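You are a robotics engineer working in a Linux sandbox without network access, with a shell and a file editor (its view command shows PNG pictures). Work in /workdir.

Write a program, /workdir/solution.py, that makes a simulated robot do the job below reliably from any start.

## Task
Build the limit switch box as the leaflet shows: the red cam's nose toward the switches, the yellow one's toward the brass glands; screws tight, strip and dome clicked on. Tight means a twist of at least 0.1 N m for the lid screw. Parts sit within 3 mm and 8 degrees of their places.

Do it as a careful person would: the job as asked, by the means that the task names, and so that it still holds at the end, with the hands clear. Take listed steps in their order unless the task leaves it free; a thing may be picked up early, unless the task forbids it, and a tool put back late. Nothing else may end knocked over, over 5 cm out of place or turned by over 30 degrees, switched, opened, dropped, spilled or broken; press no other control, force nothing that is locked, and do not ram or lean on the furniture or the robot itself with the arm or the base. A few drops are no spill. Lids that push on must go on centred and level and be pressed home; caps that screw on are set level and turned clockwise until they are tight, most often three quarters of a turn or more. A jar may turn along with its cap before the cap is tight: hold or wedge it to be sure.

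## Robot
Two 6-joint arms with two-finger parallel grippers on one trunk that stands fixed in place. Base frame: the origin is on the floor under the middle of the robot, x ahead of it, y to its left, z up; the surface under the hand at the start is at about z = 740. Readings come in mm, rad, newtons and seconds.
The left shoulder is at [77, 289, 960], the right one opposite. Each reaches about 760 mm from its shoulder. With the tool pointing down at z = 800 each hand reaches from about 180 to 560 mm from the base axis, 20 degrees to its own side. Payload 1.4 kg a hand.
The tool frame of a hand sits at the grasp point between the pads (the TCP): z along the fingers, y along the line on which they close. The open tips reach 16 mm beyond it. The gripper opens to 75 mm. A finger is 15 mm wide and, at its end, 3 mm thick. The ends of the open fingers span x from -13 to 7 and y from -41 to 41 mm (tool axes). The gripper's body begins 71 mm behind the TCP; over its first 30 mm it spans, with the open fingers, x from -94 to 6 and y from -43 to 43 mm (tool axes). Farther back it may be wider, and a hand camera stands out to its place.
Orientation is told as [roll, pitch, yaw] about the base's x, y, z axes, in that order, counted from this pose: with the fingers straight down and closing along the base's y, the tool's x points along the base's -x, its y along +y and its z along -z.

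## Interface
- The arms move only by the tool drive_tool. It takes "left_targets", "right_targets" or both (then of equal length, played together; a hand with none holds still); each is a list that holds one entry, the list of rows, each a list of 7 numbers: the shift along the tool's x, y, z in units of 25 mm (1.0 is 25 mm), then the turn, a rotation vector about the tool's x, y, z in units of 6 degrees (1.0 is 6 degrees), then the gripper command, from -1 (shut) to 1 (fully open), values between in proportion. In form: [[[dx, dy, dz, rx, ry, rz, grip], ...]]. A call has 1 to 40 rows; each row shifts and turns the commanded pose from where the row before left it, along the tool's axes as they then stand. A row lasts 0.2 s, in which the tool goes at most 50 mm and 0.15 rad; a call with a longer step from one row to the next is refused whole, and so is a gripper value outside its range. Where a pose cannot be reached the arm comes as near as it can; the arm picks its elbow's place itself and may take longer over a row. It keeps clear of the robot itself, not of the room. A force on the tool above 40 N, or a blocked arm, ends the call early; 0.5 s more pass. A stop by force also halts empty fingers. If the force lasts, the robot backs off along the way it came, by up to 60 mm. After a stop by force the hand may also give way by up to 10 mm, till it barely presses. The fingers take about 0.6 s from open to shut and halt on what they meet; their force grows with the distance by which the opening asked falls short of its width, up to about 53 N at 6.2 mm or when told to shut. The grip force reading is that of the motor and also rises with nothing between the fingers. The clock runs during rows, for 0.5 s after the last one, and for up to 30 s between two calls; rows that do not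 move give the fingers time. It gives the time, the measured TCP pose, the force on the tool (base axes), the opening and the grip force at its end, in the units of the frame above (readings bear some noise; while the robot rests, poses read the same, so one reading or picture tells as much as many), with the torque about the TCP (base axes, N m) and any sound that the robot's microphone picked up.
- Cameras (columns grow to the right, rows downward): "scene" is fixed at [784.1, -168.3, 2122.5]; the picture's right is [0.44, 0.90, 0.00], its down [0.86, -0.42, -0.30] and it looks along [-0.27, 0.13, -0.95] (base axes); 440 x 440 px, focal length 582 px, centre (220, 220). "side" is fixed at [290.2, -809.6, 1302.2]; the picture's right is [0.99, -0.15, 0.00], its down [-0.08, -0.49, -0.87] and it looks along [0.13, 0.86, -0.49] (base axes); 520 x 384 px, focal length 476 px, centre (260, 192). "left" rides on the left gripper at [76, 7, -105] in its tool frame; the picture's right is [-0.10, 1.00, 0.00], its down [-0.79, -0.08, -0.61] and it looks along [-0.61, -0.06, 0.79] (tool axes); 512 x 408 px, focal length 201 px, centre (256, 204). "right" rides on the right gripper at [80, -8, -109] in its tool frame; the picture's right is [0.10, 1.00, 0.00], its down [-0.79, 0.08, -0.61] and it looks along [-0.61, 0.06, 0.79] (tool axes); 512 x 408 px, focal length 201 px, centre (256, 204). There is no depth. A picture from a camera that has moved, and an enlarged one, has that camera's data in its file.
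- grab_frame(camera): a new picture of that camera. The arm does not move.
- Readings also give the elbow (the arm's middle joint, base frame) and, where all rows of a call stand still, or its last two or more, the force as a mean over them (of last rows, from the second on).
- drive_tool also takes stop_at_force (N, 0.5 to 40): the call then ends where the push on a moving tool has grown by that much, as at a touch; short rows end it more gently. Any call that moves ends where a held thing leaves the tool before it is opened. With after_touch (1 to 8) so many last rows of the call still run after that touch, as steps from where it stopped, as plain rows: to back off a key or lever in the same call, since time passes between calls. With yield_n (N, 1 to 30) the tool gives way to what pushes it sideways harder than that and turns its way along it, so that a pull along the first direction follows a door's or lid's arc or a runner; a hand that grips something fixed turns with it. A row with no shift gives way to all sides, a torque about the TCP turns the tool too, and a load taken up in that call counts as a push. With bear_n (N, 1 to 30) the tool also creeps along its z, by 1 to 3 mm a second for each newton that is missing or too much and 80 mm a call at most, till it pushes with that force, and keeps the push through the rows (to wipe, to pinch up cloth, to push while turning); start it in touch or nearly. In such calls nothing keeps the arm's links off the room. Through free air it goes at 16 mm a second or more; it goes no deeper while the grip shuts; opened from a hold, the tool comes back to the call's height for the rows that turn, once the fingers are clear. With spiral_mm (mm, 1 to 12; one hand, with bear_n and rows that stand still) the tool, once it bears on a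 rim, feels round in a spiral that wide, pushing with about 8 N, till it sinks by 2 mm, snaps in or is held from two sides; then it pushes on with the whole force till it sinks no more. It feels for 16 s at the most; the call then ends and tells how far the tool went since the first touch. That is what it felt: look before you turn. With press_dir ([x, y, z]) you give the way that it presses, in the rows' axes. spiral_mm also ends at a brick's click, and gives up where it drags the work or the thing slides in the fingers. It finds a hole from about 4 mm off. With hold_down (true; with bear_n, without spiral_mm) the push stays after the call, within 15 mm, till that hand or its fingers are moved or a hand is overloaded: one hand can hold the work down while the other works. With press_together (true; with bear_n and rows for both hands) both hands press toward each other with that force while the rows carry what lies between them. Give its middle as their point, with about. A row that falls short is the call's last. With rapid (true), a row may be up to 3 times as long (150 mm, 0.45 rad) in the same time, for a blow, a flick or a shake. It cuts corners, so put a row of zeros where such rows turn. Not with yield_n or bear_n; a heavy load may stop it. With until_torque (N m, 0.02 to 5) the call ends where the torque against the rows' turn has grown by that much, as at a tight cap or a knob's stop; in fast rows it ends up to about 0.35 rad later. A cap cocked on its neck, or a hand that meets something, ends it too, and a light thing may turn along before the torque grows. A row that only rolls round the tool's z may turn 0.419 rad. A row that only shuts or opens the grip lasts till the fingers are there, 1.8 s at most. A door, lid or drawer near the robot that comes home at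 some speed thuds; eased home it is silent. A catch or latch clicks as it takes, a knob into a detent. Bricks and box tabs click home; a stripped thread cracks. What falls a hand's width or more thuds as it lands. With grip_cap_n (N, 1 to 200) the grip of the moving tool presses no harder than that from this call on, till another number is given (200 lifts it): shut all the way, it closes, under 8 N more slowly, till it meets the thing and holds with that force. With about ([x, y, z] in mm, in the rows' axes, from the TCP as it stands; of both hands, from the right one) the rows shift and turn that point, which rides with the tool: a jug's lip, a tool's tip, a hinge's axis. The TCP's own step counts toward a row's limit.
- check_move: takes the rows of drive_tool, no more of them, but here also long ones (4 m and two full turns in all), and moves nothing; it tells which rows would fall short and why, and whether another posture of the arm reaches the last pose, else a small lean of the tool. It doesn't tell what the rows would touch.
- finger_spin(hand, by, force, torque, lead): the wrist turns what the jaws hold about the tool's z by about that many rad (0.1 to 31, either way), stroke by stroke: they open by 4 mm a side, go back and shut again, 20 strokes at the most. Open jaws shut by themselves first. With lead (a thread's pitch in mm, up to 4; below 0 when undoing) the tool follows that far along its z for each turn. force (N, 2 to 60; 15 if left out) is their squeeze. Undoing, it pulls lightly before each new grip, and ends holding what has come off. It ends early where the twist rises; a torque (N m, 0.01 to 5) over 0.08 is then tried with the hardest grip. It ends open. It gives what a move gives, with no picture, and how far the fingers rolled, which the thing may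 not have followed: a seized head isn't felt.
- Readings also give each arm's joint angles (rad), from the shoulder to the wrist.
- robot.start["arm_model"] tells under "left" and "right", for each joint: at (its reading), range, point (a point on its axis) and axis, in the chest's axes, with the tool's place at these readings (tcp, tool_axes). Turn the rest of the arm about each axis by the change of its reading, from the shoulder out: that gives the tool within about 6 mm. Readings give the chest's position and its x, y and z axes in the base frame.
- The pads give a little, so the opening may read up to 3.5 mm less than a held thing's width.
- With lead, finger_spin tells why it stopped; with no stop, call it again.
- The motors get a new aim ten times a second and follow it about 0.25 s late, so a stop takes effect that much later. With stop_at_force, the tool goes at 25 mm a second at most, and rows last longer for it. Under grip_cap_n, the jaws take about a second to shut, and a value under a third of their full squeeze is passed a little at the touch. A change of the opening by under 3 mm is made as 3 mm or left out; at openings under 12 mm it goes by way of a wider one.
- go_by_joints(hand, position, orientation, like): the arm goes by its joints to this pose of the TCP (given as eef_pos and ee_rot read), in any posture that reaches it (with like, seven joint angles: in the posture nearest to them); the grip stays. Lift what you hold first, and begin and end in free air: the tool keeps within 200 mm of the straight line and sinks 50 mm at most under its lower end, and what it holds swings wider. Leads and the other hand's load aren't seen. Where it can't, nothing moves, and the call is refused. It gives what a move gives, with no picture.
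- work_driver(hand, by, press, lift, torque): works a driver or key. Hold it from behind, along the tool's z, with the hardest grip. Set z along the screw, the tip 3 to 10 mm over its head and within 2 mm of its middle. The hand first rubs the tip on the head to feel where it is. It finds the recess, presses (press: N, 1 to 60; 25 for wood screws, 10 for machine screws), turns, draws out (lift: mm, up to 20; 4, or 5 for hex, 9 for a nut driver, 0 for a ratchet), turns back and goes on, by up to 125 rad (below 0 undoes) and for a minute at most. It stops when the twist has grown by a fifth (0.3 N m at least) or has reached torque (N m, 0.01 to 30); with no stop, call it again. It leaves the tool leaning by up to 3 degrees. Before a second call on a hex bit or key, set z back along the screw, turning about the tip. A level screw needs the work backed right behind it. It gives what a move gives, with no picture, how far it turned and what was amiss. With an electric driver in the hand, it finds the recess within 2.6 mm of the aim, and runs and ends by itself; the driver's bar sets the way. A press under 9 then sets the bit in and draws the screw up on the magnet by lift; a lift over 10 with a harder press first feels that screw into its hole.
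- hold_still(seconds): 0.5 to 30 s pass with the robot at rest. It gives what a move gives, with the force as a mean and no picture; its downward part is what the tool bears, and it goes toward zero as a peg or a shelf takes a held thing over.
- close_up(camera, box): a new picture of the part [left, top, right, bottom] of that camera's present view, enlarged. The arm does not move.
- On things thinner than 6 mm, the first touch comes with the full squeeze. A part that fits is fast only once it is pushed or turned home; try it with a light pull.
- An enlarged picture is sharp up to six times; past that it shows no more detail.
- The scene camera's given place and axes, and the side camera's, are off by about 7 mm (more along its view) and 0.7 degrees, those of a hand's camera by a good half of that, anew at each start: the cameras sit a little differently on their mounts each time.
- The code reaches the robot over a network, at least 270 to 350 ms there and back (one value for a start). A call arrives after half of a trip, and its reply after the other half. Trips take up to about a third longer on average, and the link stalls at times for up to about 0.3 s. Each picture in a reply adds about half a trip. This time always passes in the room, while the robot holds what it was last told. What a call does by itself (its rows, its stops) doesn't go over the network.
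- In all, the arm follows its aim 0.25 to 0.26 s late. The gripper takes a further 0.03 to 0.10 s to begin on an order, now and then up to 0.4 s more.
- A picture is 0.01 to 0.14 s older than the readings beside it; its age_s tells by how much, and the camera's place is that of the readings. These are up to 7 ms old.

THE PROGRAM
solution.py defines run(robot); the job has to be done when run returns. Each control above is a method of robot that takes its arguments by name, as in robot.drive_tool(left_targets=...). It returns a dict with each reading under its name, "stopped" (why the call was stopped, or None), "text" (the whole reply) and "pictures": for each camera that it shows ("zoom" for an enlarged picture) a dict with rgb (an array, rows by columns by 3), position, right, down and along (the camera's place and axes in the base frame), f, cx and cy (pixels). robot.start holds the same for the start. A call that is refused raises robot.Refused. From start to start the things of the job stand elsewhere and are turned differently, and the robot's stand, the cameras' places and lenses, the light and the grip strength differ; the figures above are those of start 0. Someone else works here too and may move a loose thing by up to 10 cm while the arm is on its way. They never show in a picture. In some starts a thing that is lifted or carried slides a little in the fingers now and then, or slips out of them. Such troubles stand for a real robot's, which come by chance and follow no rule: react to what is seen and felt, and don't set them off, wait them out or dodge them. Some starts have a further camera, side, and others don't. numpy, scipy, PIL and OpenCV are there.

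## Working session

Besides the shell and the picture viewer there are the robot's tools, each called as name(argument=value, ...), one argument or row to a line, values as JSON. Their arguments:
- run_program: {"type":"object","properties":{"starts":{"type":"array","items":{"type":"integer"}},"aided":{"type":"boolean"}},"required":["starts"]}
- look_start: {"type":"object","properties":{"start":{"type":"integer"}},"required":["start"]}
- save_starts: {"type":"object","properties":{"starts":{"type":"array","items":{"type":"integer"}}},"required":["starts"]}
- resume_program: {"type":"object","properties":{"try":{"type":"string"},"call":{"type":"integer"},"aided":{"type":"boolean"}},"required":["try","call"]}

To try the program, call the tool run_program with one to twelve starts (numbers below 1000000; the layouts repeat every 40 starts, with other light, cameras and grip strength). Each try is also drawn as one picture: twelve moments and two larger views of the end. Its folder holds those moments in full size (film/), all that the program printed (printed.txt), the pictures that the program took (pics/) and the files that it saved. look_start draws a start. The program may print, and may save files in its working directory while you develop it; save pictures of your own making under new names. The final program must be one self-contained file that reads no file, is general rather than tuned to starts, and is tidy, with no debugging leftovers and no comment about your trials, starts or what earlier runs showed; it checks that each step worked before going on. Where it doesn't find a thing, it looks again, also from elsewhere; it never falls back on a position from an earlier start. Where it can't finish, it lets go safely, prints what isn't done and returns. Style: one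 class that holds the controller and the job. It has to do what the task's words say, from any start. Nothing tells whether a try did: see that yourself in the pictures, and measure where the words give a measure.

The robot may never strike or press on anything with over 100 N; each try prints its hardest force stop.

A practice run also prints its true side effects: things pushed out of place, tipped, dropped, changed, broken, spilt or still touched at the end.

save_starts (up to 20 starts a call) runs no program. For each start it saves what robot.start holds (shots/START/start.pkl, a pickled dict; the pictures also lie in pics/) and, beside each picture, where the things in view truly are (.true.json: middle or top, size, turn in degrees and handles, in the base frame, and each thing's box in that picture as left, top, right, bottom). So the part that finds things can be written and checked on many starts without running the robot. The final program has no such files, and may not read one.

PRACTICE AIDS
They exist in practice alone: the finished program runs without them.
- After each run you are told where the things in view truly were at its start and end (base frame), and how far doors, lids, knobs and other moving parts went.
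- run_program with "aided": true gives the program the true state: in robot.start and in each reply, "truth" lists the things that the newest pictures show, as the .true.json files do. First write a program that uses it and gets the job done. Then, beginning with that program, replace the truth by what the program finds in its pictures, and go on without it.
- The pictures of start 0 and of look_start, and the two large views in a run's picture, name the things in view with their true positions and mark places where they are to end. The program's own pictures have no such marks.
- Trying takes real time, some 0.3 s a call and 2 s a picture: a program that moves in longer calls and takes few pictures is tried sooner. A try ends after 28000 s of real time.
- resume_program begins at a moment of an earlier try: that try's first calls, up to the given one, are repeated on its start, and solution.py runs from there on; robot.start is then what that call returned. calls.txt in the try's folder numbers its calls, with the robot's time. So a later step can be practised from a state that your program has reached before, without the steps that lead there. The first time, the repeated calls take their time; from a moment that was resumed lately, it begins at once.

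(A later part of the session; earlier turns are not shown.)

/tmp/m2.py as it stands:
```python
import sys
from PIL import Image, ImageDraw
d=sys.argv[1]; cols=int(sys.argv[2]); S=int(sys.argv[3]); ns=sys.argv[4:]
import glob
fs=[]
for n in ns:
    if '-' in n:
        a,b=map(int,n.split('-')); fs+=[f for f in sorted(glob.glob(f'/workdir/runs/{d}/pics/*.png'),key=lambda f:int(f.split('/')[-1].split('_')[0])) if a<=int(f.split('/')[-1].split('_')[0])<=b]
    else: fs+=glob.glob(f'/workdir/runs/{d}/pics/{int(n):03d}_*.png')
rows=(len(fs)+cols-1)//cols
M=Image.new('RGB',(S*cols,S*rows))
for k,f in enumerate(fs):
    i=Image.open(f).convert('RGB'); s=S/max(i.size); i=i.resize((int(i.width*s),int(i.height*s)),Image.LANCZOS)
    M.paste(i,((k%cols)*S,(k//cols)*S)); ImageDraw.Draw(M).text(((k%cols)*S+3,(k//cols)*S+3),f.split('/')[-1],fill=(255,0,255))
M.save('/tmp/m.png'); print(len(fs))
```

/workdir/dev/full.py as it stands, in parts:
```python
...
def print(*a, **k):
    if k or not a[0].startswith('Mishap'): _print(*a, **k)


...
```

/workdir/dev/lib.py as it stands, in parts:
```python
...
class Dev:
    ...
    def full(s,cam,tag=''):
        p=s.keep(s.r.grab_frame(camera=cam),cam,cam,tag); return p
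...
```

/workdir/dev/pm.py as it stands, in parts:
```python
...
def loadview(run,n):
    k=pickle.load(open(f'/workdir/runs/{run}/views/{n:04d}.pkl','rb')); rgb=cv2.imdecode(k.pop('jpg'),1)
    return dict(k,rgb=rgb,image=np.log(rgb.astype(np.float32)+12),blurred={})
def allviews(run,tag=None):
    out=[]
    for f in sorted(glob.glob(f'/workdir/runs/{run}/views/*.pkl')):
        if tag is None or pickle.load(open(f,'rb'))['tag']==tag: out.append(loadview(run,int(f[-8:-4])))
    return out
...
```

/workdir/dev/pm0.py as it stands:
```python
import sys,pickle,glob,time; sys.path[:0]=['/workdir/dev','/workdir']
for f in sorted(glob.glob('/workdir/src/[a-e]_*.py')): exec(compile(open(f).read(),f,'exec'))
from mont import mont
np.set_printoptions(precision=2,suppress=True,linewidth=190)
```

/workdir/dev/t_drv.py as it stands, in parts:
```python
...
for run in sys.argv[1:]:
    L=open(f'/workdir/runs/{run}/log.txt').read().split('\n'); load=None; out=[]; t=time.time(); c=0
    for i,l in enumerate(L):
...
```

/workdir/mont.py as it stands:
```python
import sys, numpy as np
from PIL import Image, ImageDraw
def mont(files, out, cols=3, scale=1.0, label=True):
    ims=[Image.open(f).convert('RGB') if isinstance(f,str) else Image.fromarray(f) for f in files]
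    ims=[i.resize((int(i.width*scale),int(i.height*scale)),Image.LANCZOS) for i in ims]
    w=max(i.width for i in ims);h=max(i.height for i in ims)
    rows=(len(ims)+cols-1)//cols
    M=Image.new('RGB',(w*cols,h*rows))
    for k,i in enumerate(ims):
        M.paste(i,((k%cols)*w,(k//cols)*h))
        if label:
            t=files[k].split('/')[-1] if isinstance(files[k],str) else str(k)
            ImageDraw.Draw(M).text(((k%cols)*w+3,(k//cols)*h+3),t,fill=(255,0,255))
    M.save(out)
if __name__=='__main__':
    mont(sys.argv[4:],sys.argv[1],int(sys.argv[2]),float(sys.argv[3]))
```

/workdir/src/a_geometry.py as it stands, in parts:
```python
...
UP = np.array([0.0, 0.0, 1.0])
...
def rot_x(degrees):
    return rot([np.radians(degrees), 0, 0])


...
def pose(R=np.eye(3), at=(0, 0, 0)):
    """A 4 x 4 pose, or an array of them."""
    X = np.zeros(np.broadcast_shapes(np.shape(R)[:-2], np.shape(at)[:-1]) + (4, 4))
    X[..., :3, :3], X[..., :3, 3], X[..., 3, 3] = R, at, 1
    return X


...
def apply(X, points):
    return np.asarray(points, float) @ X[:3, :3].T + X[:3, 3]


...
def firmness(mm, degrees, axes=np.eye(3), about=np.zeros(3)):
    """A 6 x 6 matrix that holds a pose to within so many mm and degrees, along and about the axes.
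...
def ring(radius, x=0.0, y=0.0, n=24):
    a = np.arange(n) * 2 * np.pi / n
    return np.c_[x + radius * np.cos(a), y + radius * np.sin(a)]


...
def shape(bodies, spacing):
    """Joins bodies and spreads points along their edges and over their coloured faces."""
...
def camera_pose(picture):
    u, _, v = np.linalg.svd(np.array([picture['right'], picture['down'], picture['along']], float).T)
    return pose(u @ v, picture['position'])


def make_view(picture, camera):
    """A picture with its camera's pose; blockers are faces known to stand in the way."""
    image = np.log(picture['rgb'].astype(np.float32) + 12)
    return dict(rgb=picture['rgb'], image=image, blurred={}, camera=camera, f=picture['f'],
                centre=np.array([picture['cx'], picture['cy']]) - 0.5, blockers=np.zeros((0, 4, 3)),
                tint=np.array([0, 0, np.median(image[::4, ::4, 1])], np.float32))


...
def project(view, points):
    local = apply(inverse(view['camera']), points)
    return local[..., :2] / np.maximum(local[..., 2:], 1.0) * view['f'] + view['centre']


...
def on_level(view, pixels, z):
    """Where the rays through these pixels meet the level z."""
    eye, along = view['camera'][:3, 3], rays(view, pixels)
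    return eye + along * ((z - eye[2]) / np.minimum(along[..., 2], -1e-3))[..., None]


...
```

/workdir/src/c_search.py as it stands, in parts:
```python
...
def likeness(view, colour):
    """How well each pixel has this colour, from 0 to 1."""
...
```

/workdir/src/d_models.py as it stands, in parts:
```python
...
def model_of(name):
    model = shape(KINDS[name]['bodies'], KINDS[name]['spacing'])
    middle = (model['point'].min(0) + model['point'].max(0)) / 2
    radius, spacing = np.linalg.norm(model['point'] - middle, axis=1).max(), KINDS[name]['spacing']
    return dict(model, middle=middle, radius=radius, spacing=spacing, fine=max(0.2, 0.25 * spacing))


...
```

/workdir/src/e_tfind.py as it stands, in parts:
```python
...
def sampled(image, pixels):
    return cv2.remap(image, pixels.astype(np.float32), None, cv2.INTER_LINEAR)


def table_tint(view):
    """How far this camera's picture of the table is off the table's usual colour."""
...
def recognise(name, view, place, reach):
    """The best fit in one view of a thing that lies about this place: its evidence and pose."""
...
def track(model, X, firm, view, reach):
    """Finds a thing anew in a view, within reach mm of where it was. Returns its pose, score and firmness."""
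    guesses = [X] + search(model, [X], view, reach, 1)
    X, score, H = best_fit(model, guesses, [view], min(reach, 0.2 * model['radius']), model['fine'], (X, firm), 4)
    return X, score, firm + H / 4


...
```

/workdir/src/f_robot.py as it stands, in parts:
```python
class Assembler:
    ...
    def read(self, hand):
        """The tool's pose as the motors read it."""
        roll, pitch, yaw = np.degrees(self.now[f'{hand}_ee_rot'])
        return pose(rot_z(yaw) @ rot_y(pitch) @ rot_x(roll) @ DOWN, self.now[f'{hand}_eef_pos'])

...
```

```bash
cd /workdir; cat dev/t_lay.py | head -70; cat dev/fake.py | head -50; grep -n "^def colour_match" -A16 src/*.py; grep -n "^def likeness" -A16 src/*.py;  grep -n "^COLOURS" -A16 src/*.py; grep -n "^def search" -A40 src/c_search.py
```

```text
from pm import *
from fake import Assembler, Fake
import fake, json
NAMES = {'switch box base': 'base', 'micro switch': 'switch', 'switch spacer': 'spacer', 'terminal strip': 'strip', 'switch box lid': 'lid',
         'lid screw': 'screw', 'beacon drum': 'drum', 'clear dome': 'dome', 'electric cross screwdriver': 'driver', 'red cam': 'red cam',
         'yellow cam': 'yellow cam', 'leaflet': 'leaflet'}
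ST=[pickle.load(open(f,'rb'))[0] for f in sorted(glob.glob('/workdir/runs/035*/state_find_the_things.pkl'))]
def layout(k,e=0):
    seen={}
    for f in sorted(glob.glob(f'/workdir/shots/{k}/pics/*.true.json')):
        for t in json.load(open(f))['things']:
            if t['name'] in NAMES: seen[(t['name'],str(t['centre']))]=t
    T={}
    for t in seen.values(): T.setdefault(NAMES[t['name']],[]).append(t)
    a=Assembler(Fake(k)); S=ST[(k+e)%len(ST)]; a.unseen=LOW_THINGS; a.mount=S['mount']
    for h in HANDS: a.arms[h]['errors']=S['arms'][h]['errors']
    th=a.things
    b=T['base'][0]; th['base']=dict(kind='base',X=pose(rot_z(b['yaw']),[*b['centre'][:2],740]))
    if 'driver' in T:
        d=T['driver'][0]; y=(d['yaw']+90+90)%180-90; X=pose(rot_z(y),[*d['centre'][:2],740])
        th['stand']=dict(kind='stand',X=X); th['driver']=dict(kind='driver',X=X@IN_STAND)
        th['rib plate']=dict(kind='rib plate',X=X@pose(at=(-150,0,0))); th['tube plate']=dict(kind='tube plate',X=X@pose(at=(-97,-511,0)))
    a.edge=th['stand']['X']@pose(at=(-350,0,0)) if 'driver' in T else pose(at=(200,0,740))
    if 'leaflet' in T:
        t=T['leaflet'][0]; R=rot_z(t['yaw']+90); th['leaflet']=dict(kind='leaflet',X=pose(R,np.r_[t['centre'][:2],740]-100*R[:,0]))
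    else:
        P=a.robot.start['pictures']; V=[make_view(P[c],camera_pose(P[c])) for c in ('scene','side')]
        for v in V: v['tint'][:2]=table_tint(v)
        s,X=sweep('leaflet',V,lambda p:a.taken(p)|(p[:,0]<520))
        th['leaflet']=dict(kind='leaflet',X=X,s=s)
    rng=np.random.default_rng(k)
    for n,s in STEPS.items():
        K=s['kind']
        if not T.get(K): th[n]=dict(kind=K,X=resting(K,KINDS[K]['rests'][0],np.array([300,-520+40*(n<'g'),740]))); continue
        t=T[K].pop(0); R=rot_z(t['yaw']+(K=='screw')*127*(1-2*(e%2)))@KINDS[K]['rests'][int(t['tilt']>85 and (K!='screw' or t['tilt']>170))]
        X=resting(K,R,np.array(t['centre'])); X[2,3]+=max(0,t['centre'][2]-apply(X,model_of(K)['middle'])[2]); th[n]=dict(kind=K,X=X)
    return a
def site(a):
    for _ in range(3):
        p=a.plan_site()
        if not p: break
        for n in p['in_way']: a.things[n]['X']=a.plan(n,p['put'])['put']
        if not p['in_way']: a.move_box(p['put'])
    X=a.things['base']['X']; return f" [{X[0,3]:.0f},{X[1,3]:.0f},{heading(X):.0f}]"
def step(a,n):
    out=''; bad=False
    for k in range(4):
        try: p=a.plan(n)
        except RuntimeError as e: out+=f" NONE@{a.things[n]['X'][:2,3].round()}"; bad=True; break
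        if 'seat' in p: out+=f" {p['hand'][0]}{p['cost']:.0f}"; break
        out+=f" {p['hand'][0]}-put({p['cost']:.0f}{'ASK' if p['askew'] else ''})"; Y=p['put']; K=KINDS[STEPS[n]['kind']]
        R=min((swing(Y[:3,:3]@tw[:3,:3]@r[2],UP) for r in K['rests'] for tw in K['twins']),key=lambda R:np.linalg.norm(rotvec(R)))
        a.things[n]['X']=pose(R@Y[:3,:3],Y[:3,3])
    a.things[n].update(X=a.things['base']['X']@STEPS[n]['seat'],seat=STEPS[n]['seat'])
    return f' |{n}:'+out if bad or k>1 or p['cost']>8 else ' |'+out.replace(' ','').replace('-put','')
if __name__=='__main__':
  for k in map(int,sys.argv[1:]):
    t0=time.time(); a=layout(k%40,k//40); out=site(a)
    for n in STEPS:
        if n=='lid': out+=site(a)
        if n=='drum' and 'driver' in a.things:
            try: p=a.plan_driver(); out+=f" DRV {p['hand'][0]}{p['cost']:.1f}"
            except RuntimeError: out+=' DRV NONE'
        if n in a.things: out+=step(a,n)
    print(k,out,f'{time.time()-t0:.0f}s',flush=True)
    import resource; print(resource.getrusage(0).ru_maxrss//1000,'MB',end=' ')
# offline stand-in for the robot: moves only
from pm0 import *
for f in sorted(glob.glob('/workdir/src/[f-y]_*.py'))[:1]: pass
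exec(compile(''.join(open(f).read() for f in sorted(glob.glob('/workdir/src/[f-y]_*.py'))),'cls','exec'))
from scipy.spatial.transform import Rotation as Rot
class Fake:
    Refused=ValueError
    def __init__(s,k):
        s.start=pickle.load(open(f'/workdir/shots/{k}/start.pkl','rb')); s.now=dict(s.start); s.rows=0; s.calls=0
    def drive_tool(s,**k):
        s.now=dict(s.now); s.calls+=1
        for h in HANDS:
            if h+'_targets' in k:
                X=pose(Rot.from_euler('xyz',s.now[h+'_ee_rot']).as_matrix()@DOWN,s.now[h+'_eef_pos'])
                for r in k[h+'_targets'][0]:
                    assert np.linalg.norm(r[:3])<=2 and np.linalg.norm(r[3:6])*6<=8.59 or (np.linalg.norm(r[:5])<1e-6 and abs(r[5])<4),r
                    X=X@pose(rot(np.radians(r[3:6])*6),np.array(r[:3])*25); s.rows+=1
                s.now[h+'_eef_pos']=X[:3,3]; s.now[h+'_ee_rot']=Rot.from_matrix(X[:3,:3]@DOWN).as_euler('xyz'); s.now[h+'_grip_width']=(r[6]+1)*37.5
        return s.now
Assembler.note=lambda s,*a: None
src/c_search.py:122:def colour_match(model, X, view):
src/c_search.py-123-    """The share of the model's visible spots that have their colour in the view."""
src/c_search.py-124-    index = visible_spots(model, X, view)
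src/c_search.py-125-    u, v = np.round(project(view, apply(X, model['spot'][index]))).astype(int).T
src/c_search.py-126-    colours = model['colour'][index]
src/c_search.py-127-    return sum(likeness(view, colour)[v, u][colours == colour].sum() for colour in set(colours)) / max(len(index), 1)
src/c_search.py:46:def likeness(view, colour):
src/c_search.py-47-    """How well each pixel has this colour, from 0 to 1."""
src/c_search.py-48-    if 'hues' not in view:
src/c_search.py-49-        red, green, blue = cv2.split(cv2.GaussianBlur(view['image'], (0, 0), 0.8))
src/c_search.py-50-        view['hues'] = red - green - view['tint'][0], blue - green - view['tint'][1], green - view['tint'][2]
src/c_search.py-51-    off = 0
src/c_search.py-52-    for hue, (low, high), soft in zip(view['hues'], COLOURS[colour], (0.03, 0.03, 0.08)):
src/c_search.py-53-        off = off + (np.maximum(np.maximum(low - hue, hue - high), 0) / (soft + 0.15 * min(abs(low), abs(high)))) ** 2
src/c_search.py-54-    return np.exp(-0.5 * off)
src/c_search.py-55-
src/c_search.py-56-
src/c_search.py-57-def search(model, guesses, view, reach, keep=5):
src/c_search.py-58-    """Slides the model at each guessed pose over the picture, up to reach mm; gives the best poses."""
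src/c_search.py-59-    middle = model['point'].mean(0)
src/c_search.py-60-    radius = np.linalg.norm(model['point'] - middle, axis=1).max()
src/c_search.py-61-    scale = 34 / radius
src/c_search.py-62-    centre = np.mean([apply(X, middle) for X in guesses], 0)
src/c_search.py:6:COLOURS = dict(table=((-0.07, 0.01), (-0.21, -0.11), (-0.7, 0.4)), plate=((-0.3, -0.14), (0.12, 0.33), (-1, 1)),
src/c_search.py-7-               blue=((-0.6, -0.15), (0.38, 1), (-2, 2)), red=((0.5, 3), (-0.3, 0.3), (-3, 3)),
src/c_search.py-8-               yellow=((-0.02, 0.35), (-3, -0.7), (-1, 2)), brass=((0.06, 0.3), (-0.8, -0.33), (-1, 1)),
src/c_search.py-9-               green=((-2, -0.35), (-0.9, -0.1), (-2, 2)), orange=((0.4, 1.2), (-2, -0.4), (-1, 1)),
src/c_search.py-10-               white=((-0.06, 0.06), (-0.07, 0.06), (0.2, 3)), grey=((-0.06, 0.04), (-0.06, 0.07), (-1, 1)),
src/c_search.py-11-               black=((-0.08, 0.06), (-0.05, 0.13), (-3, -0.35)), glass=((-0.14, -0.08), (-0.05, 0.05), (-0.3, 0.5)))
src/c_search.py-12-
src/c_search.py-13-
src/c_search.py-14-def looking_at(view, point, radius, scale):
src/c_search.py-15-    """The view as a camera aimed at the point would give it, with scale pixels to the mm there."""
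src/c_search.py-16-    def lens(focal, centre):
src/c_search.py-17-        return np.array([[focal, 0, centre[0]], [0, focal, centre[1]], [0, 0, 1]])
src/c_search.py-18-
src/c_search.py-19-    eye, axes = view['camera'][:3, 3], view['camera'][:3, :3]
src/c_search.py-20-    R = swing(axes[:, 2], point - eye) @ axes
src/c_search.py-21-    f, half = scale * np.linalg.norm(point - eye), int(radius * scale)
src/c_search.py-22-    warp = lens(view['f'], view['centre']) @ axes.T @ R @ np.linalg.inv(lens(f, (half, half)))
57:def search(model, guesses, view, reach, keep=5):
58-    """Slides the model at each guessed pose over the picture, up to reach mm; gives the best poses."""
59-    middle = model['point'].mean(0)
60-    radius = np.linalg.norm(model['point'] - middle, axis=1).max()
61-    scale = 34 / radius
62-    centre = np.mean([apply(X, middle) for X in guesses], 0)
63-    aimed = looking_at(view, centre, reach + 1.7 * radius, scale)
64-    span, eye = int(reach * scale), view['camera'][:3, 3]
65-    colours, paint = np.unique(model['colour'], return_inverse=True)
66-    maps = np.array(edge_maps(aimed) + [likeness(aimed, colour) * aimed['shown'] for colour in colours], np.float32)
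67-    windows = np.lib.stride_tricks.sliding_window_view(maps, (2 * span + 1,) * 2, (1, 2))
68-    found = []
69-    for X in guesses:
70-        index = visible_edges(model, X, aimed, 110)[0]
71-        if len(index) < 10:
72-            continue
73-        points = apply(X, model['point'][index])
74-        pixels = project(aimed, points)
75-        along = project(aimed, points + 0.1 * model['tangent'][index] @ X[:3, :3].T) - pixels
76-        layer = np.round(np.arctan2(along[:, 0], -along[:, 1]) * 8 / np.pi).astype(int) % 8
77-        spots = visible_spots(model, X, aimed, 40)
78-        pixels = np.vstack([pixels, project(aimed, apply(X, model['spot'][spots]))])
79-        u, v = np.clip(np.round(pixels).astype(int) - span, 0, windows.shape[1] - 1).T
80-        weight = np.r_[model['weight'][index] / model['weight'][index].sum(), np.full(len(spots), 0.4) / max(len(spots), 1)]
81-        score = np.tensordot(weight.astype(np.float32), windows[np.r_[layer, 8 + paint[spots]], v, u], 1)
82-        shift = np.array(np.unravel_index(score.argmax(), score.shape))[::-1] - span
83-        here = apply(X, middle)
84-        there = eye + unit(rays(aimed, project(aimed, here) + shift)) * np.linalg.norm(here - eye)
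85-        found.append((score.max(), pose(at=eye) @ pose(swing(here - eye, there - eye)) @ pose(at=-eye) @ X))
86-    best = []
87-    for _, X in sorted(found, key=lambda pair: -pair[0]):
88-        if all(np.abs(gap(X, Y) / ([0.15 * radius] * 3 + [0.25] * 3)).max() > 1 for Y in best):
89-            best.append(X)
90-            if len(best) == keep:
91-                break
92-    return best
93-
94-
95-def best_fit(model, guesses, views, reach, fine=0.2, prior=None, hops=8):
96-    """The best fit from several guesses. It is then jolted, in case it has caught on neighbouring edges."""
97-    def rough(X, far):
```

```bash
cd /workdir; diff -rq src bak/049/src
cat dev/ed.py; sed -n 212,257p src/i_plan.py; sed -n 95,121p src/c_search.py; grep -n "^def visible_edges" -A22 src/a_geometry.py; grep -n "^def visible_spots" -A10 src/*.py; grep -n "^def shape" -A48 src/a_geometry.py;  grep -n "^def make_view" -A12 src/a_geometry.py
```

```text
import os
os.chdir('/workdir')
def path(f): return f if '.' in f else f'src/{f}.py'
def sub(f,a,b,n=1):
    f=path(f); s=open(f).read(); assert s.count(a)>=1,(f,a); open(f,'w').write(s.replace(a,b) if n==0 else s.replace(a,b,n))
def cut(f,a,b,new):
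    """replace from a up to (not including) b"""
    f=path(f); s=open(f).read(); i=s.index(a); j=s.index(b,i+1) if b else len(s); open(f,'w').write(s[:i]+new+s[j:])
    def site_trouble(self, site, cleared):
        """How much harder than usual the near parts are to take, and the screws to put in, with the box standing there."""
        known, self.things = self.things, {name: dict(thing) for name, thing in self.things.items() if name not in cleared}
        self.move_box(site)
        near = [name for name in self.loose() if size(gap(site, self.things[name]['X']), 0) < 180]
        costs = [min(self.pick_costs(hand, name, self.settled(name), slice(1, None, 3))[0].min() for hand in HANDS)
                 for name in near]
        self.things['lid'] = dict(kind='lid', X=site @ STEPS['lid']['seat'])
        costs += [2 * min(self.upending_cost(hand, name) for hand in HANDS) - 1 for name in SCREWS]
        self.things = known
        return np.clip(np.array(costs) - 3, 0, [4] * len(near) + [12, 12]).sum()

    def sites(self):
        """Where the base stands and could stand: poses, costs, and for each the parts that are in the way."""
        X, loose = self.things['base']['X'], self.loose()
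        x, y, turn = np.array([(*X[:2, 3], heading(X)), *itertools.product(
            range(290, 481, 10), range(-170, 211, 10), (10, 25, 40, 55, 190, 205, 220, 235))]).T
        sites = pose(axis_turns(2, np.radians(turn)), np.c_[x, y, np.full(len(x), TABLE)])
        foot = carried(sites, np.array([(a, b, 4, 0) for a in range(-70, 71, 20) for b in (-42, 0, 42)], float))
        bulk = carried(sites, filling(np.array([block(88, 50, 0, 32)])))
        overhang = np.maximum(-apply(inverse(self.edge), foot[..., :3])[..., 0].min(1), 0)
        rooms = np.array([clearance(bulk, self.obstacles(set(self.things) - {name}), 0) for name in loose]).T
        in_way = (rooms < 12) & (np.arange(len(sites)) > 0)[:, None]
        room = np.minimum(np.where(in_way, FAR, rooms).min(1), clearance(bulk, self.obstacles(['base', *STEPS, *PLATES]), 0))
        costs = ((x - 375) / 70) ** 2 + ((y - 60) / 130) ** 2 + (((turn + 62) % 180 - 90) / 22) ** 2
        costs += 3 * (1 - room / FAR) ** 2 + (overhang / 12) ** 2 + 2.5 * in_way.sum(1)
        costs[1:][((room < 10) | (overhang > 25) | (clearance(foot, self.obstacles(['base', *STEPS]), 0) < 8))[1:]] = np.inf
        return sites, costs, [list(itertools.compress(loose, row)) for row in in_way]

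    def plan_site(self):
        """A move of the base to where both arms can work on it; None if it stands well."""
        X, (sites, costs, in_way) = self.things['base']['X'], self.sites()
        cost_at = functools.cache(lambda k: costs[k] + self.site_trouble(sites[k], in_way[k]))
        worth = cost_at(0) - 1.5 + 10 * (angle(X[:3, 2], UP) > 2.5)
        better, best = np.argsort(costs)[:(costs < worth).sum()], dict(cost=np.inf)
        tools, widths, _ = holds('base')
        for hand in HANDS if len(better) else ():
            picks = self.pick_costs(hand, 'base', X, slice(None))[0]
            index = np.flatnonzero(picks < picks.min() + 4)
            for k in better[np.unique((len(better) * np.linspace(0, 0.999, 60) ** 3).astype(int))] if len(index) else ():
                move = 0.3 * (picks[index] + self.pick_costs(hand, 'base', sites[k], index)[0])
                if costs[k] + move.min() < best['cost'] - 0.3 and cost_at(k) < min(worth, best['cost'] - move.min()):
                    best = dict(cost=cost_at(k) + move.min(), hand=hand, tool=tools[index[move.argmin()]], width=widths[0],
                                twin=np.eye(4), put=sites[k], in_way=in_way[k])
        self.note('SITE', cost_at(0), best['cost'], X[:2, 3], heading(X), best.get('put', X)[:2, 3], heading(best.get('put', X)), best.get('in_way'))
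        return best if 'put' in best else None
def best_fit(model, guesses, views, reach, fine=0.2, prior=None, hops=8):
    """The best fit from several guesses. It is then jolted, in case it has caught on neighbouring edges."""
    def rough(X, far):
        X, score, H = fit_pose(model, X, views, far, 2.5 * fine, prior, 200)
        strain = gap(X, prior[0]) @ prior[1] @ gap(X, prior[0]) if prior else 0
        return X, score - 0.004 * strain, H

    X, score, H = max((rough(X, reach) for X in guesses), key=lambda fit: fit[1])
    dice = np.random.default_rng(0)
    levers = np.r_[1, 1, 1, np.full(3, np.sqrt(np.var(model['point'], 0).sum()))]
    for _ in range(hops if score > 0 else 0):
        firm, ways = np.linalg.eigh(H / np.outer(levers, levers))
        jolt = ways @ (dice.normal(size=6) / np.sqrt(firm / firm[-1] + 0.04)) / levers * reach / 5
        X, score, H = max((X, score, H), rough(nudged(X, jolt), reach * 0.6), key=lambda fit: fit[1])
    return fit_pose(model, X, views, 5 * fine, fine, prior)


def visible_spots(model, X, view, limit=200):
    """Indices of the model's coloured spots that the view shows."""
    eye = apply(inverse(X), view['camera'][:3, 3])
    index = np.flatnonzero((unit(eye - model['spot']) * model['facing']).sum(1) > 0.2)
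    index = index[in_frame(view, project(view, apply(X, model['spot'][index])))]
    index = index[::len(index) // (2 * limit) + 1]
    faces = np.vstack([model['faces'], apply(inverse(X), view['blockers'])])
    return index[~hidden(model['spot'][index], faces, eye)]


298:def visible_edges(model, X, view, limit=700):
299-    """Indices of the model's edge points that the view shows with the model at X, and how far they are thinned."""
300-    eye = apply(inverse(X), view['camera'][:3, 3])
301-    toward = unit(eye - model['point'])
302-    one, two = (toward * model['n1']).sum(1), (toward * model['n2']).sum(1)
303-    outline = (one > 0) != (two > 0)
304-    index = np.flatnonzero((outline | model['sharp']) & (np.maximum(one, two) > np.where(model['sharp'], 0.08, 0)))
305-    index = index[in_frame(view, project(view, apply(X, model['point'][index])), 3)]
306-    stride = len(index) // (2 * limit) + 1
307-    index = index[::stride]
308-    faces = np.vstack([model['faces'], apply(inverse(X), view['blockers'])])
309-    return index[~hidden(model['point'][index], faces, eye)], stride
310-
311-
312-def find_steps(view, pixels, normals, reach, keep=4):
313-    """The strongest steps in colour across each pixel, within reach: their offsets and strengths."""
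314-    pitch = max(1, int(round(reach / 9)))
315-    if pitch not in view['blurred']:
316-        view['blurred'][pitch] = cv2.GaussianBlur(view['image'], (0, 0), 0.55 * pitch)
317-    count = int(np.ceil(reach / pitch)) + 2
318-    line = pixels[:, None] + np.arange(-count, count + 1)[:, None] * pitch * normals[:, None]
319-    side = normals[:, None, ::-1] * [-1.5, 1.5] * pitch
320-    profile = sum(cv2.remap(view['blurred'][pitch], (line + k * side).astype(np.float32), None,
src/c_search.py:112:def visible_spots(model, X, view, limit=200):
src/c_search.py-113-    """Indices of the model's coloured spots that the view shows."""
src/c_search.py-114-    eye = apply(inverse(X), view['camera'][:3, 3])
src/c_search.py-115-    index = np.flatnonzero((unit(eye - model['spot']) * model['facing']).sum(1) > 0.2)
src/c_search.py-116-    index = index[in_frame(view, project(view, apply(X, model['spot'][index])))]
src/c_search.py-117-    index = index[::len(index) // (2 * limit) + 1]
src/c_search.py-118-    faces = np.vstack([model['faces'], apply(inverse(X), view['blockers'])])
src/c_search.py-119-    return index[~hidden(model['spot'][index], faces, eye)]
src/c_search.py-120-
src/c_search.py-121-
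src/c_search.py-122-def colour_match(model, X, view):
218:def shape(bodies, spacing):
219-    """Joins bodies and spreads points along their edges and over their coloured faces."""
220-    faces = np.vstack([body['faces'][:0 if body.get('clear') else None] for body in bodies])
221-    edges = np.vstack([body['edges'] for body in bodies])
222-    weights = np.concatenate([np.full(len(body['edges']), body['weight']) for body in bodies])
223-    length = np.linalg.norm(edges[:, 1] - edges[:, 0], axis=1) * (weights > 0)
224-    index, t = spread(length, int(length.sum() / spacing))
225-    a, b, n1, n2 = edges[index].transpose(1, 0, 2)
226-    spots, facing, colours = np.zeros((0, 3)), np.zeros((0, 3)), []
227-    for body in (body for body in bodies if body['colour']):
228-        normals = face_normals(body['faces'])
229-        area = np.linalg.norm(normals, axis=1) / 2
230-        face, u = spread(area, int(1.5 * np.sqrt(area.sum()) / spacing) + 1)
231-        u, v = 0.1 + 0.8 * u, 0.1 + 0.8 * (np.arange(len(u))[:, None] * 0.618 % 1)
232-        p, q, r, s = body['faces'][face].transpose(1, 0, 2)
233-        spots = np.vstack([spots, (1 - v) * ((1 - u) * p + u * q) + v * ((1 - u) * s + u * r)])
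234-        facing, colours = np.vstack([facing, unit(normals[face])]), colours + [body['colour']] * len(face)
235-    return dict(faces=faces, point=a + t * (b - a), tangent=unit(b - a), n1=n1, n2=n2, sharp=(n1 * n2).sum(1) < 0.8,
236-                weight=weights[index], spot=spots, facing=facing, colour=np.array(colours))
237-
238-
239-# ---------------------------------------------------------------- pictures
240-
241-def camera_pose(picture):
242-    u, _, v = np.linalg.svd(np.array([picture['right'], picture['down'], picture['along']], float).T)
243-    return pose(u @ v, picture['position'])
244-
245-
246-def make_view(picture, camera):
247-    """A picture with its camera's pose; blockers are faces known to stand in the way."""
248-    image = np.log(picture['rgb'].astype(np.float32) + 12)
249-    return dict(rgb=picture['rgb'], image=image, blurred={}, camera=camera, f=picture['f'],
250-                centre=np.array([picture['cx'], picture['cy']]) - 0.5, blockers=np.zeros((0, 4, 3)),
251-                tint=np.array([0, 0, np.median(image[::4, ::4, 1])], np.float32))
252-
253-
254-def moved_view(view, X):
255-    """The view in another frame; X takes points from the old frame to the new one."""
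256-    return dict(view, camera=X @ view['camera'], blockers=apply(X, view['blockers']))
257-
258-
259-def project(view, points):
260-    local = apply(inverse(view['camera']), points)
261-    return local[..., :2] / np.maximum(local[..., 2:], 1.0) * view['f'] + view['centre']
262-
263-
264-def rays(view, pixels):
265-    flat = (np.asarray(pixels, float) - view['centre']) / view['f']
266-    return np.concatenate([flat, np.ones_like(flat[..., :1])], -1) @ view['camera'][:3, :3].T
246:def make_view(picture, camera):
247-    """A picture with its camera's pose; blockers are faces known to stand in the way."""
248-    image = np.log(picture['rgb'].astype(np.float32) + 12)
249-    return dict(rgb=picture['rgb'], image=image, blurred={}, camera=camera, f=picture['f'],
250-                centre=np.array([picture['cx'], picture['cy']]) - 0.5, blockers=np.zeros((0, 4, 3)),
251-                tint=np.array([0, 0, np.median(image[::4, ::4, 1])], np.float32))
252-
253-
254-def moved_view(view, X):
255-    """The view in another frame; X takes points from the old frame to the new one."""
256-    return dict(view, camera=X @ view['camera'], blockers=apply(X, view['blockers']))
257-
258-
```

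```bash
cd /workdir; python3 /tmp/m2.py 049_start137 5 300 990 992 1083 1085 1172 1174 1268 1270 1368 1370 920-936 1005 1098; cat dev/pm.py dev/pm0.py | head -40
```

```text
18
# parametric model fitting (offline)
from pm0 import *
import pickle
from mont import mont
def camof(p): return pose(np.array([p['right'],p['down'],p['along']]).T,p['position'])
def ortho(X):
    u,s,v=np.linalg.svd(X[:3,:3]); return pose(u@v,X[:3,3])
def draw(model,X,v,s=2,crop=None):
    im=cv2.resize(v['rgb'],None,fx=s,fy=s,interpolation=cv2.INTER_CUBIC)
    for m,x in (zip(model,X) if isinstance(model,list) else [(model,X)]):
        i=visible_edges(m,x,v,100000)[0]
        for u in project(v,apply(x,m['point'][i])):
            cv2.circle(im,(int(((u[0]+.5)*s-.5)*16),int(((u[1]+.5)*s-.5)*16)),12,(255,0,255) ,-1,cv2.LINE_AA,4)
    return im
def refine(build,P,free,spacing,items,widths=(1.5,1,.7,.5,.35,.25,.2,.15),prior=1.0,verbose=True):
    """items: list of [X, [views]] ; each with its own free pose"""
    P=dict(P); P0=dict(P); n=len(free)
    for w in widths:
        M=shape(build(P),spacing); D=[]
        for k in free:
            Q=dict(P); Q[k]+=0.01; D.append((shape(build(Q),spacing,M['layout'])['point']-M['point'])/0.01)
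        D=np.array(D)
        for rep in range(2):
            A=np.eye(n)*prior; b=prior*np.array([P0[k]-P[k] for k in free]); back=[]
            M=shape(build(P),spacing,M['layout'])
            for it in items:
                X=it[0]; H=np.zeros((6+n,6+n)); g=np.zeros(6+n)
                for v in it[1]:
                    m=match_edges(M,X,v,2.5*w,3000)
                    if not m: continue
                    pts=apply(X,M['point'][m['index']]); e,t,sl,q=edge_errors(m,pts,w)
                    J=np.c_[sl,cross(pts-X[:3,3],sl),np.einsum('kij,ij->ik',D[:,m['index']],sl@X[:3,:3])]
                    H+=(J.T*t)@J; g+=(J.T*t)@e
                if len(it)>2: H[:6,:6]+=it[2][1]; g[:6]+=it[2][1]@gap(X,it[2][0])
                Hi=np.linalg.inv(H[:6,:6]+np.diag([1,1,1,300,300,300])*.02/w**2)
                A+=H[6:,6:]-H[6:,:6]@Hi@H[:6,6:]; b+=g[6:]-H[6:,:6]@Hi@g[:6]; back.append((Hi,H[:6,6:],g[:6]))
            d=np.linalg.solve(A,b)
            for k,x in zip(free,d): P[k]+=x
            for it,(Hi,B,g) in zip(items,back): it[0]=nudged(it[0],Hi@(g-B@d))
    if verbose: print({k:round(float(v),2) for k,v in P.items()})
```

View /tmp/m.png

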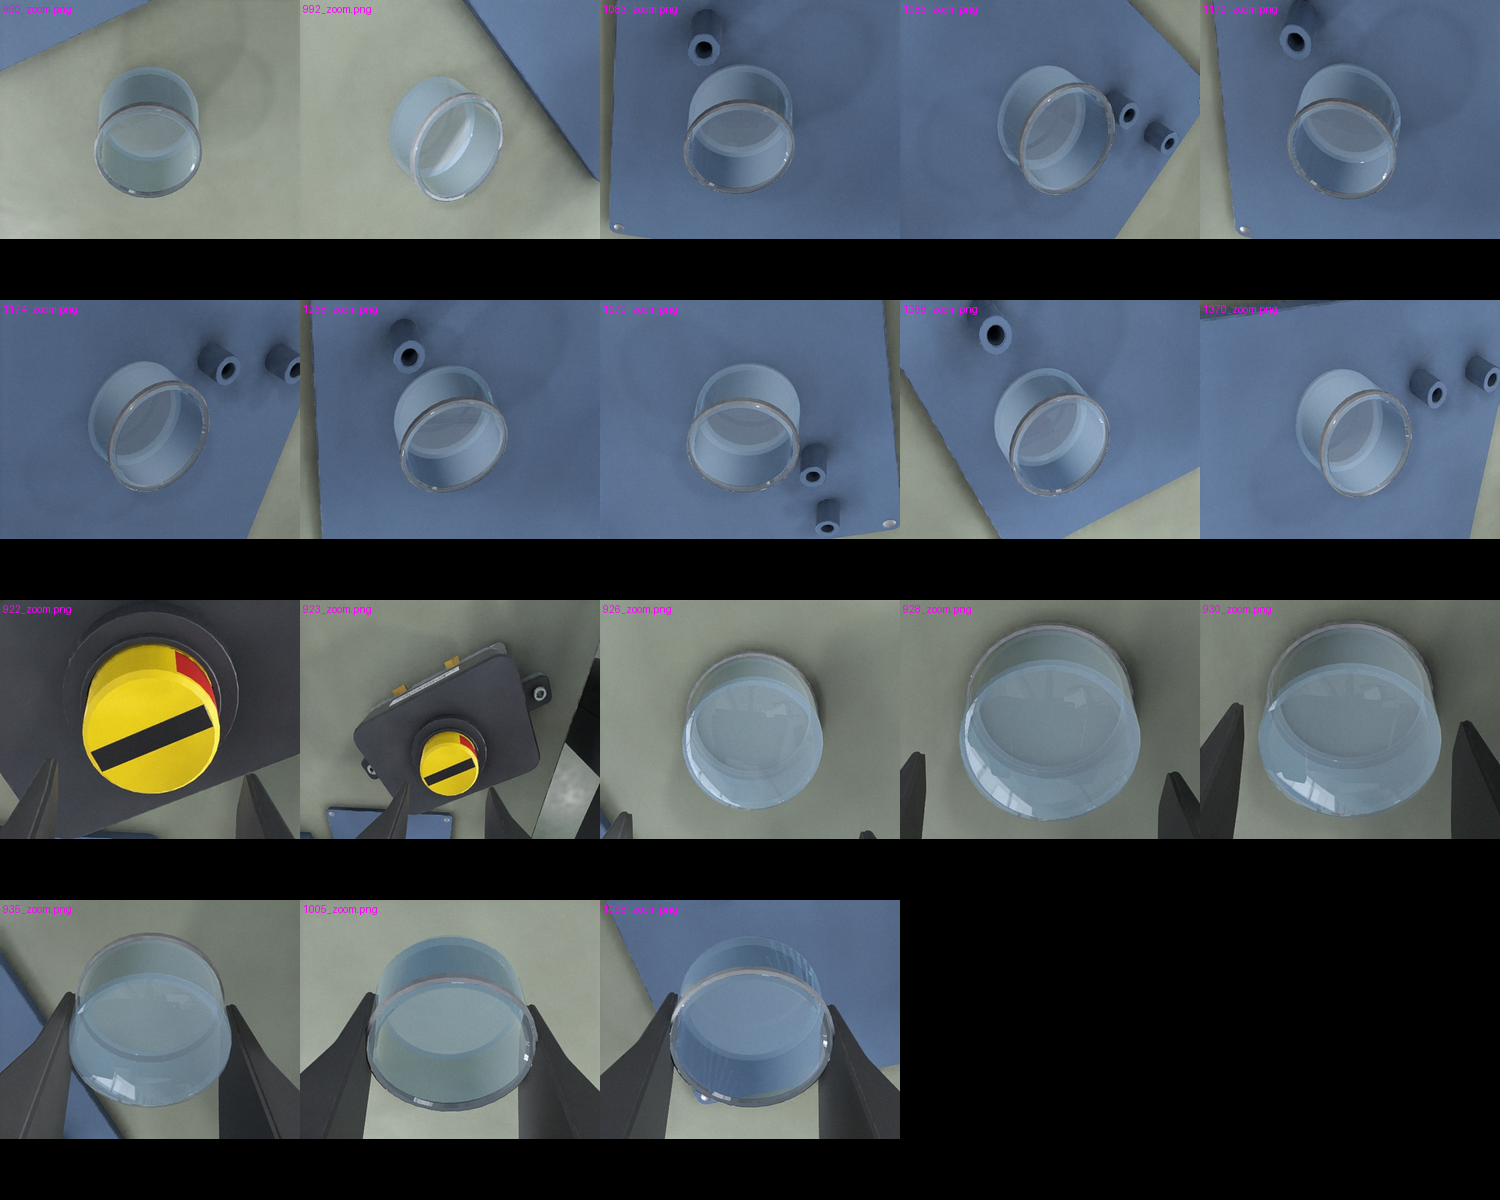

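```bash
cd /workdir/dev; cat t_v.py; ls -d ../runs/*/views | wc -l; grep -n "^def ring" -A4 ../src/*.py; cat > t_flip.py <<'E'
from pm import *
import json,re
def load(run,n):
    v=pickle.load(open(f'{run}/views/{n:04d}.pkl','rb')); rgb=cv2.imdecode(v['jpg'],1)
    v.update(rgb=rgb,image=np.log(rgb.astype(np.float32)+12),blurred={}); return v
data=[]
for run in sorted(glob.glob('/workdir/runs/0[34][8235]_*')):
    try: L=open(run+'/log.txt').read()
    except: continue
    m=[x for x in re.findall(r'\[(\d+) \d+s cpu\d+\] inspect dome ([\d.]+)',L) if float(x[1])>0.65]
    ns=sorted(int(f[-8:-4]) for f in glob.glob(run+'/views/*.pkl'))
    if not m or not ns or int(m[0][0]) not in ns: continue
    i=ns.index(int(m[0][0])); nxt=load(run,ns[i+1])
    if 'dome' not in nxt['things']: continue
    for n in ns[i-1:i+1]:
        v=load(run,n); X=track(model_of('dome'),nxt['things']['dome']['X'],firmness(3,3),v,9)[0]
        data.append((0,run[-8:],X,{k:v[k] for k in ('rgb','camera','f','centre','blockers','tint')}))
from PIL import Image
R='/workdir/runs/049_start137/pics/'
def pic(n):
    p=json.load(open(f'{R}{n}.json')); p['rgb']=np.array(Image.open(f'{R}{n}.png').convert('RGB')); return make_view(p,camera_pose(p))
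tint=table_tint(pic('000_right'))
for n in (990,992,1083,1085,1172,1174,1268,1270,1368,1370):
    v=pic(f'{n}_zoom'); v['tint'][:2]=tint
    X=recognise('dome',v,on_level(v,np.array(v['rgb'].shape[1::-1])/2,755),25)[1]; X=track(model_of('dome'),X,firmness(8,8),v,9)[0]
    data.append((1,str(n),X,{k:v[k] for k in ('rgb','camera','f','centre','blockers','tint')}))
pickle.dump(data,open('/tmp/flip.pkl','wb')); print(len(data))
E
export OMP_NUM_THREADS=1 OPENBLAS_NUM_THREADS=1; time python3 t_flip.py
```

```text
from pm import *
import os
import sys
ims=[]; args=sys.argv[1:]; count=sum('start' not in a for a in args); s=float(os.environ.get('S',0.9 if count>4 else 1.1))
for n in args:
    if 'start' in n: run=n; continue
    v=loadview(run,abs(int(n)))
    if int(n)>0:
        names=[k for k,t in v['things'].items() if np.linalg.norm(t['X'][:3,3]-v['point'])<v['radius']+30 and 'plate' not in k and not ('seat' in v['things'].get('lid',{}) and k in list(STEPS)[:6])]
        ims.append(draw([model_of(v['things'][k]['kind']) for k in names],[v['things'][k]['X'] for k in names],v,s))
    else: ims.append(cv2.resize(v['rgb'],None,fx=s,fy=s,interpolation=cv2.INTER_CUBIC))
mont(ims,'/tmp/v.png',3 if len(ims)>4 or len(ims)==3 else 2,1)
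81
../src/a_geometry.py:131:def ring(radius, x=0.0, y=0.0, n=24):
../src/a_geometry.py-132-    a = np.arange(n) * 2 * np.pi / n
../src/a_geometry.py-133-    return np.c_[x + radius * np.cos(a), y + radius * np.sin(a)]
../src/a_geometry.py-134-
../src/a_geometry.py-135-Traceback (most recent call last):
  File "/workdir/dev/t_flip.py", line 13, in <module>
    i=ns.index(int(m[0][0])); nxt=load(run,ns[i+1])
                                           ~~^^^^^
IndexError: list index out of range

real	0m1.813s
user	0m1.562s
sys	0m0.104s
```

```bash
cd /workdir/dev; sed -i 's/not in ns: continue/not in ns[:-1]: continue/' t_flip.py; export OMP_NUM_THREADS=1 OPENBLAS_NUM_THREADS=1; time python3 t_flip.py; cat > t_flip2.py <<'E'
from pm import *
data=pickle.load(open('/tmp/flip.pkl','rb'))
over=pose(rot_x(180),28*UP)
def greyness(X,v):
    rings=apply(X,np.array([np.c_[ring(24,n=40),np.full(40,z)] for z in np.arange(-2,4,0.5)]))
    return sampled(likeness(v,'grey'),project(v,rings)).mean(1).max()
def blue(X,v,q):
    rings=apply(X,np.array([np.c_[ring(24,n=40),np.full(40,z)] for z in np.arange(-2,4,0.5)]))
    r,g,b=np.moveaxis(sampled(cv2.GaussianBlur(v['image'],(0,0),0.8),project(v,rings)),-1,0)
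    return np.quantile((b-r).min(0),q)
out=[]
for lab,n,X,v in data:
    v['image']=np.log(v['rgb'].astype(np.float32)+12)
    out.append((lab,X[2,2],greyness(X@over,v)-greyness(X,v),*[blue(X,v,q)-blue(X@over,v,q) for q in (0.6,0.75,0.9)]))
    del v['image'],v['hues']
out=np.array(out); np.set_printoptions(precision=2,suppress=True)
print(np.quantile(out[out[:,0]==0],[0,.02,.1,.5,.9,.98,1],axis=0)); print(out[out[:,0]==1])
E
python3 t_flip2.py
```

```text
106
[[ 0.    0.97 -0.56 -0.08 -0.08 -0.09]
 [ 0.    0.97 -0.5  -0.07 -0.07 -0.07]
 [ 0.    0.98 -0.36 -0.05 -0.06 -0.05]
 [ 0.    1.   -0.25  0.02  0.04  0.03]
 [ 0.    1.   -0.14  0.07  0.07  0.05]
 [ 0.    1.   -0.02  0.1   0.08  0.06]
 [ 0.    1.   -0.01  0.12  0.09  0.07]]
[[ 1.    1.    0.3  -0.01 -0.01  0.03]
 [ 1.    1.    0.4   0.04  0.07  0.07]
 [ 1.    1.    0.77  0.14  0.16  0.17]
 [ 1.    1.    0.81  0.16  0.17  0.18]
 [ 1.    1.    0.78  0.15  0.16  0.16]
 [ 1.    1.    0.81  0.15  0.17  0.19]
 [ 1.    1.    0.77  0.14  0.15  0.18]
 [ 1.    1.    0.78  0.13  0.15  0.17]
 [ 1.    1.    0.81  0.14  0.16  0.19]
 [ 1.    1.    0.8   0.16  0.18  0.2 ]]
real	0m7.200s
user	0m6.838s
sys	0m0.156s
```

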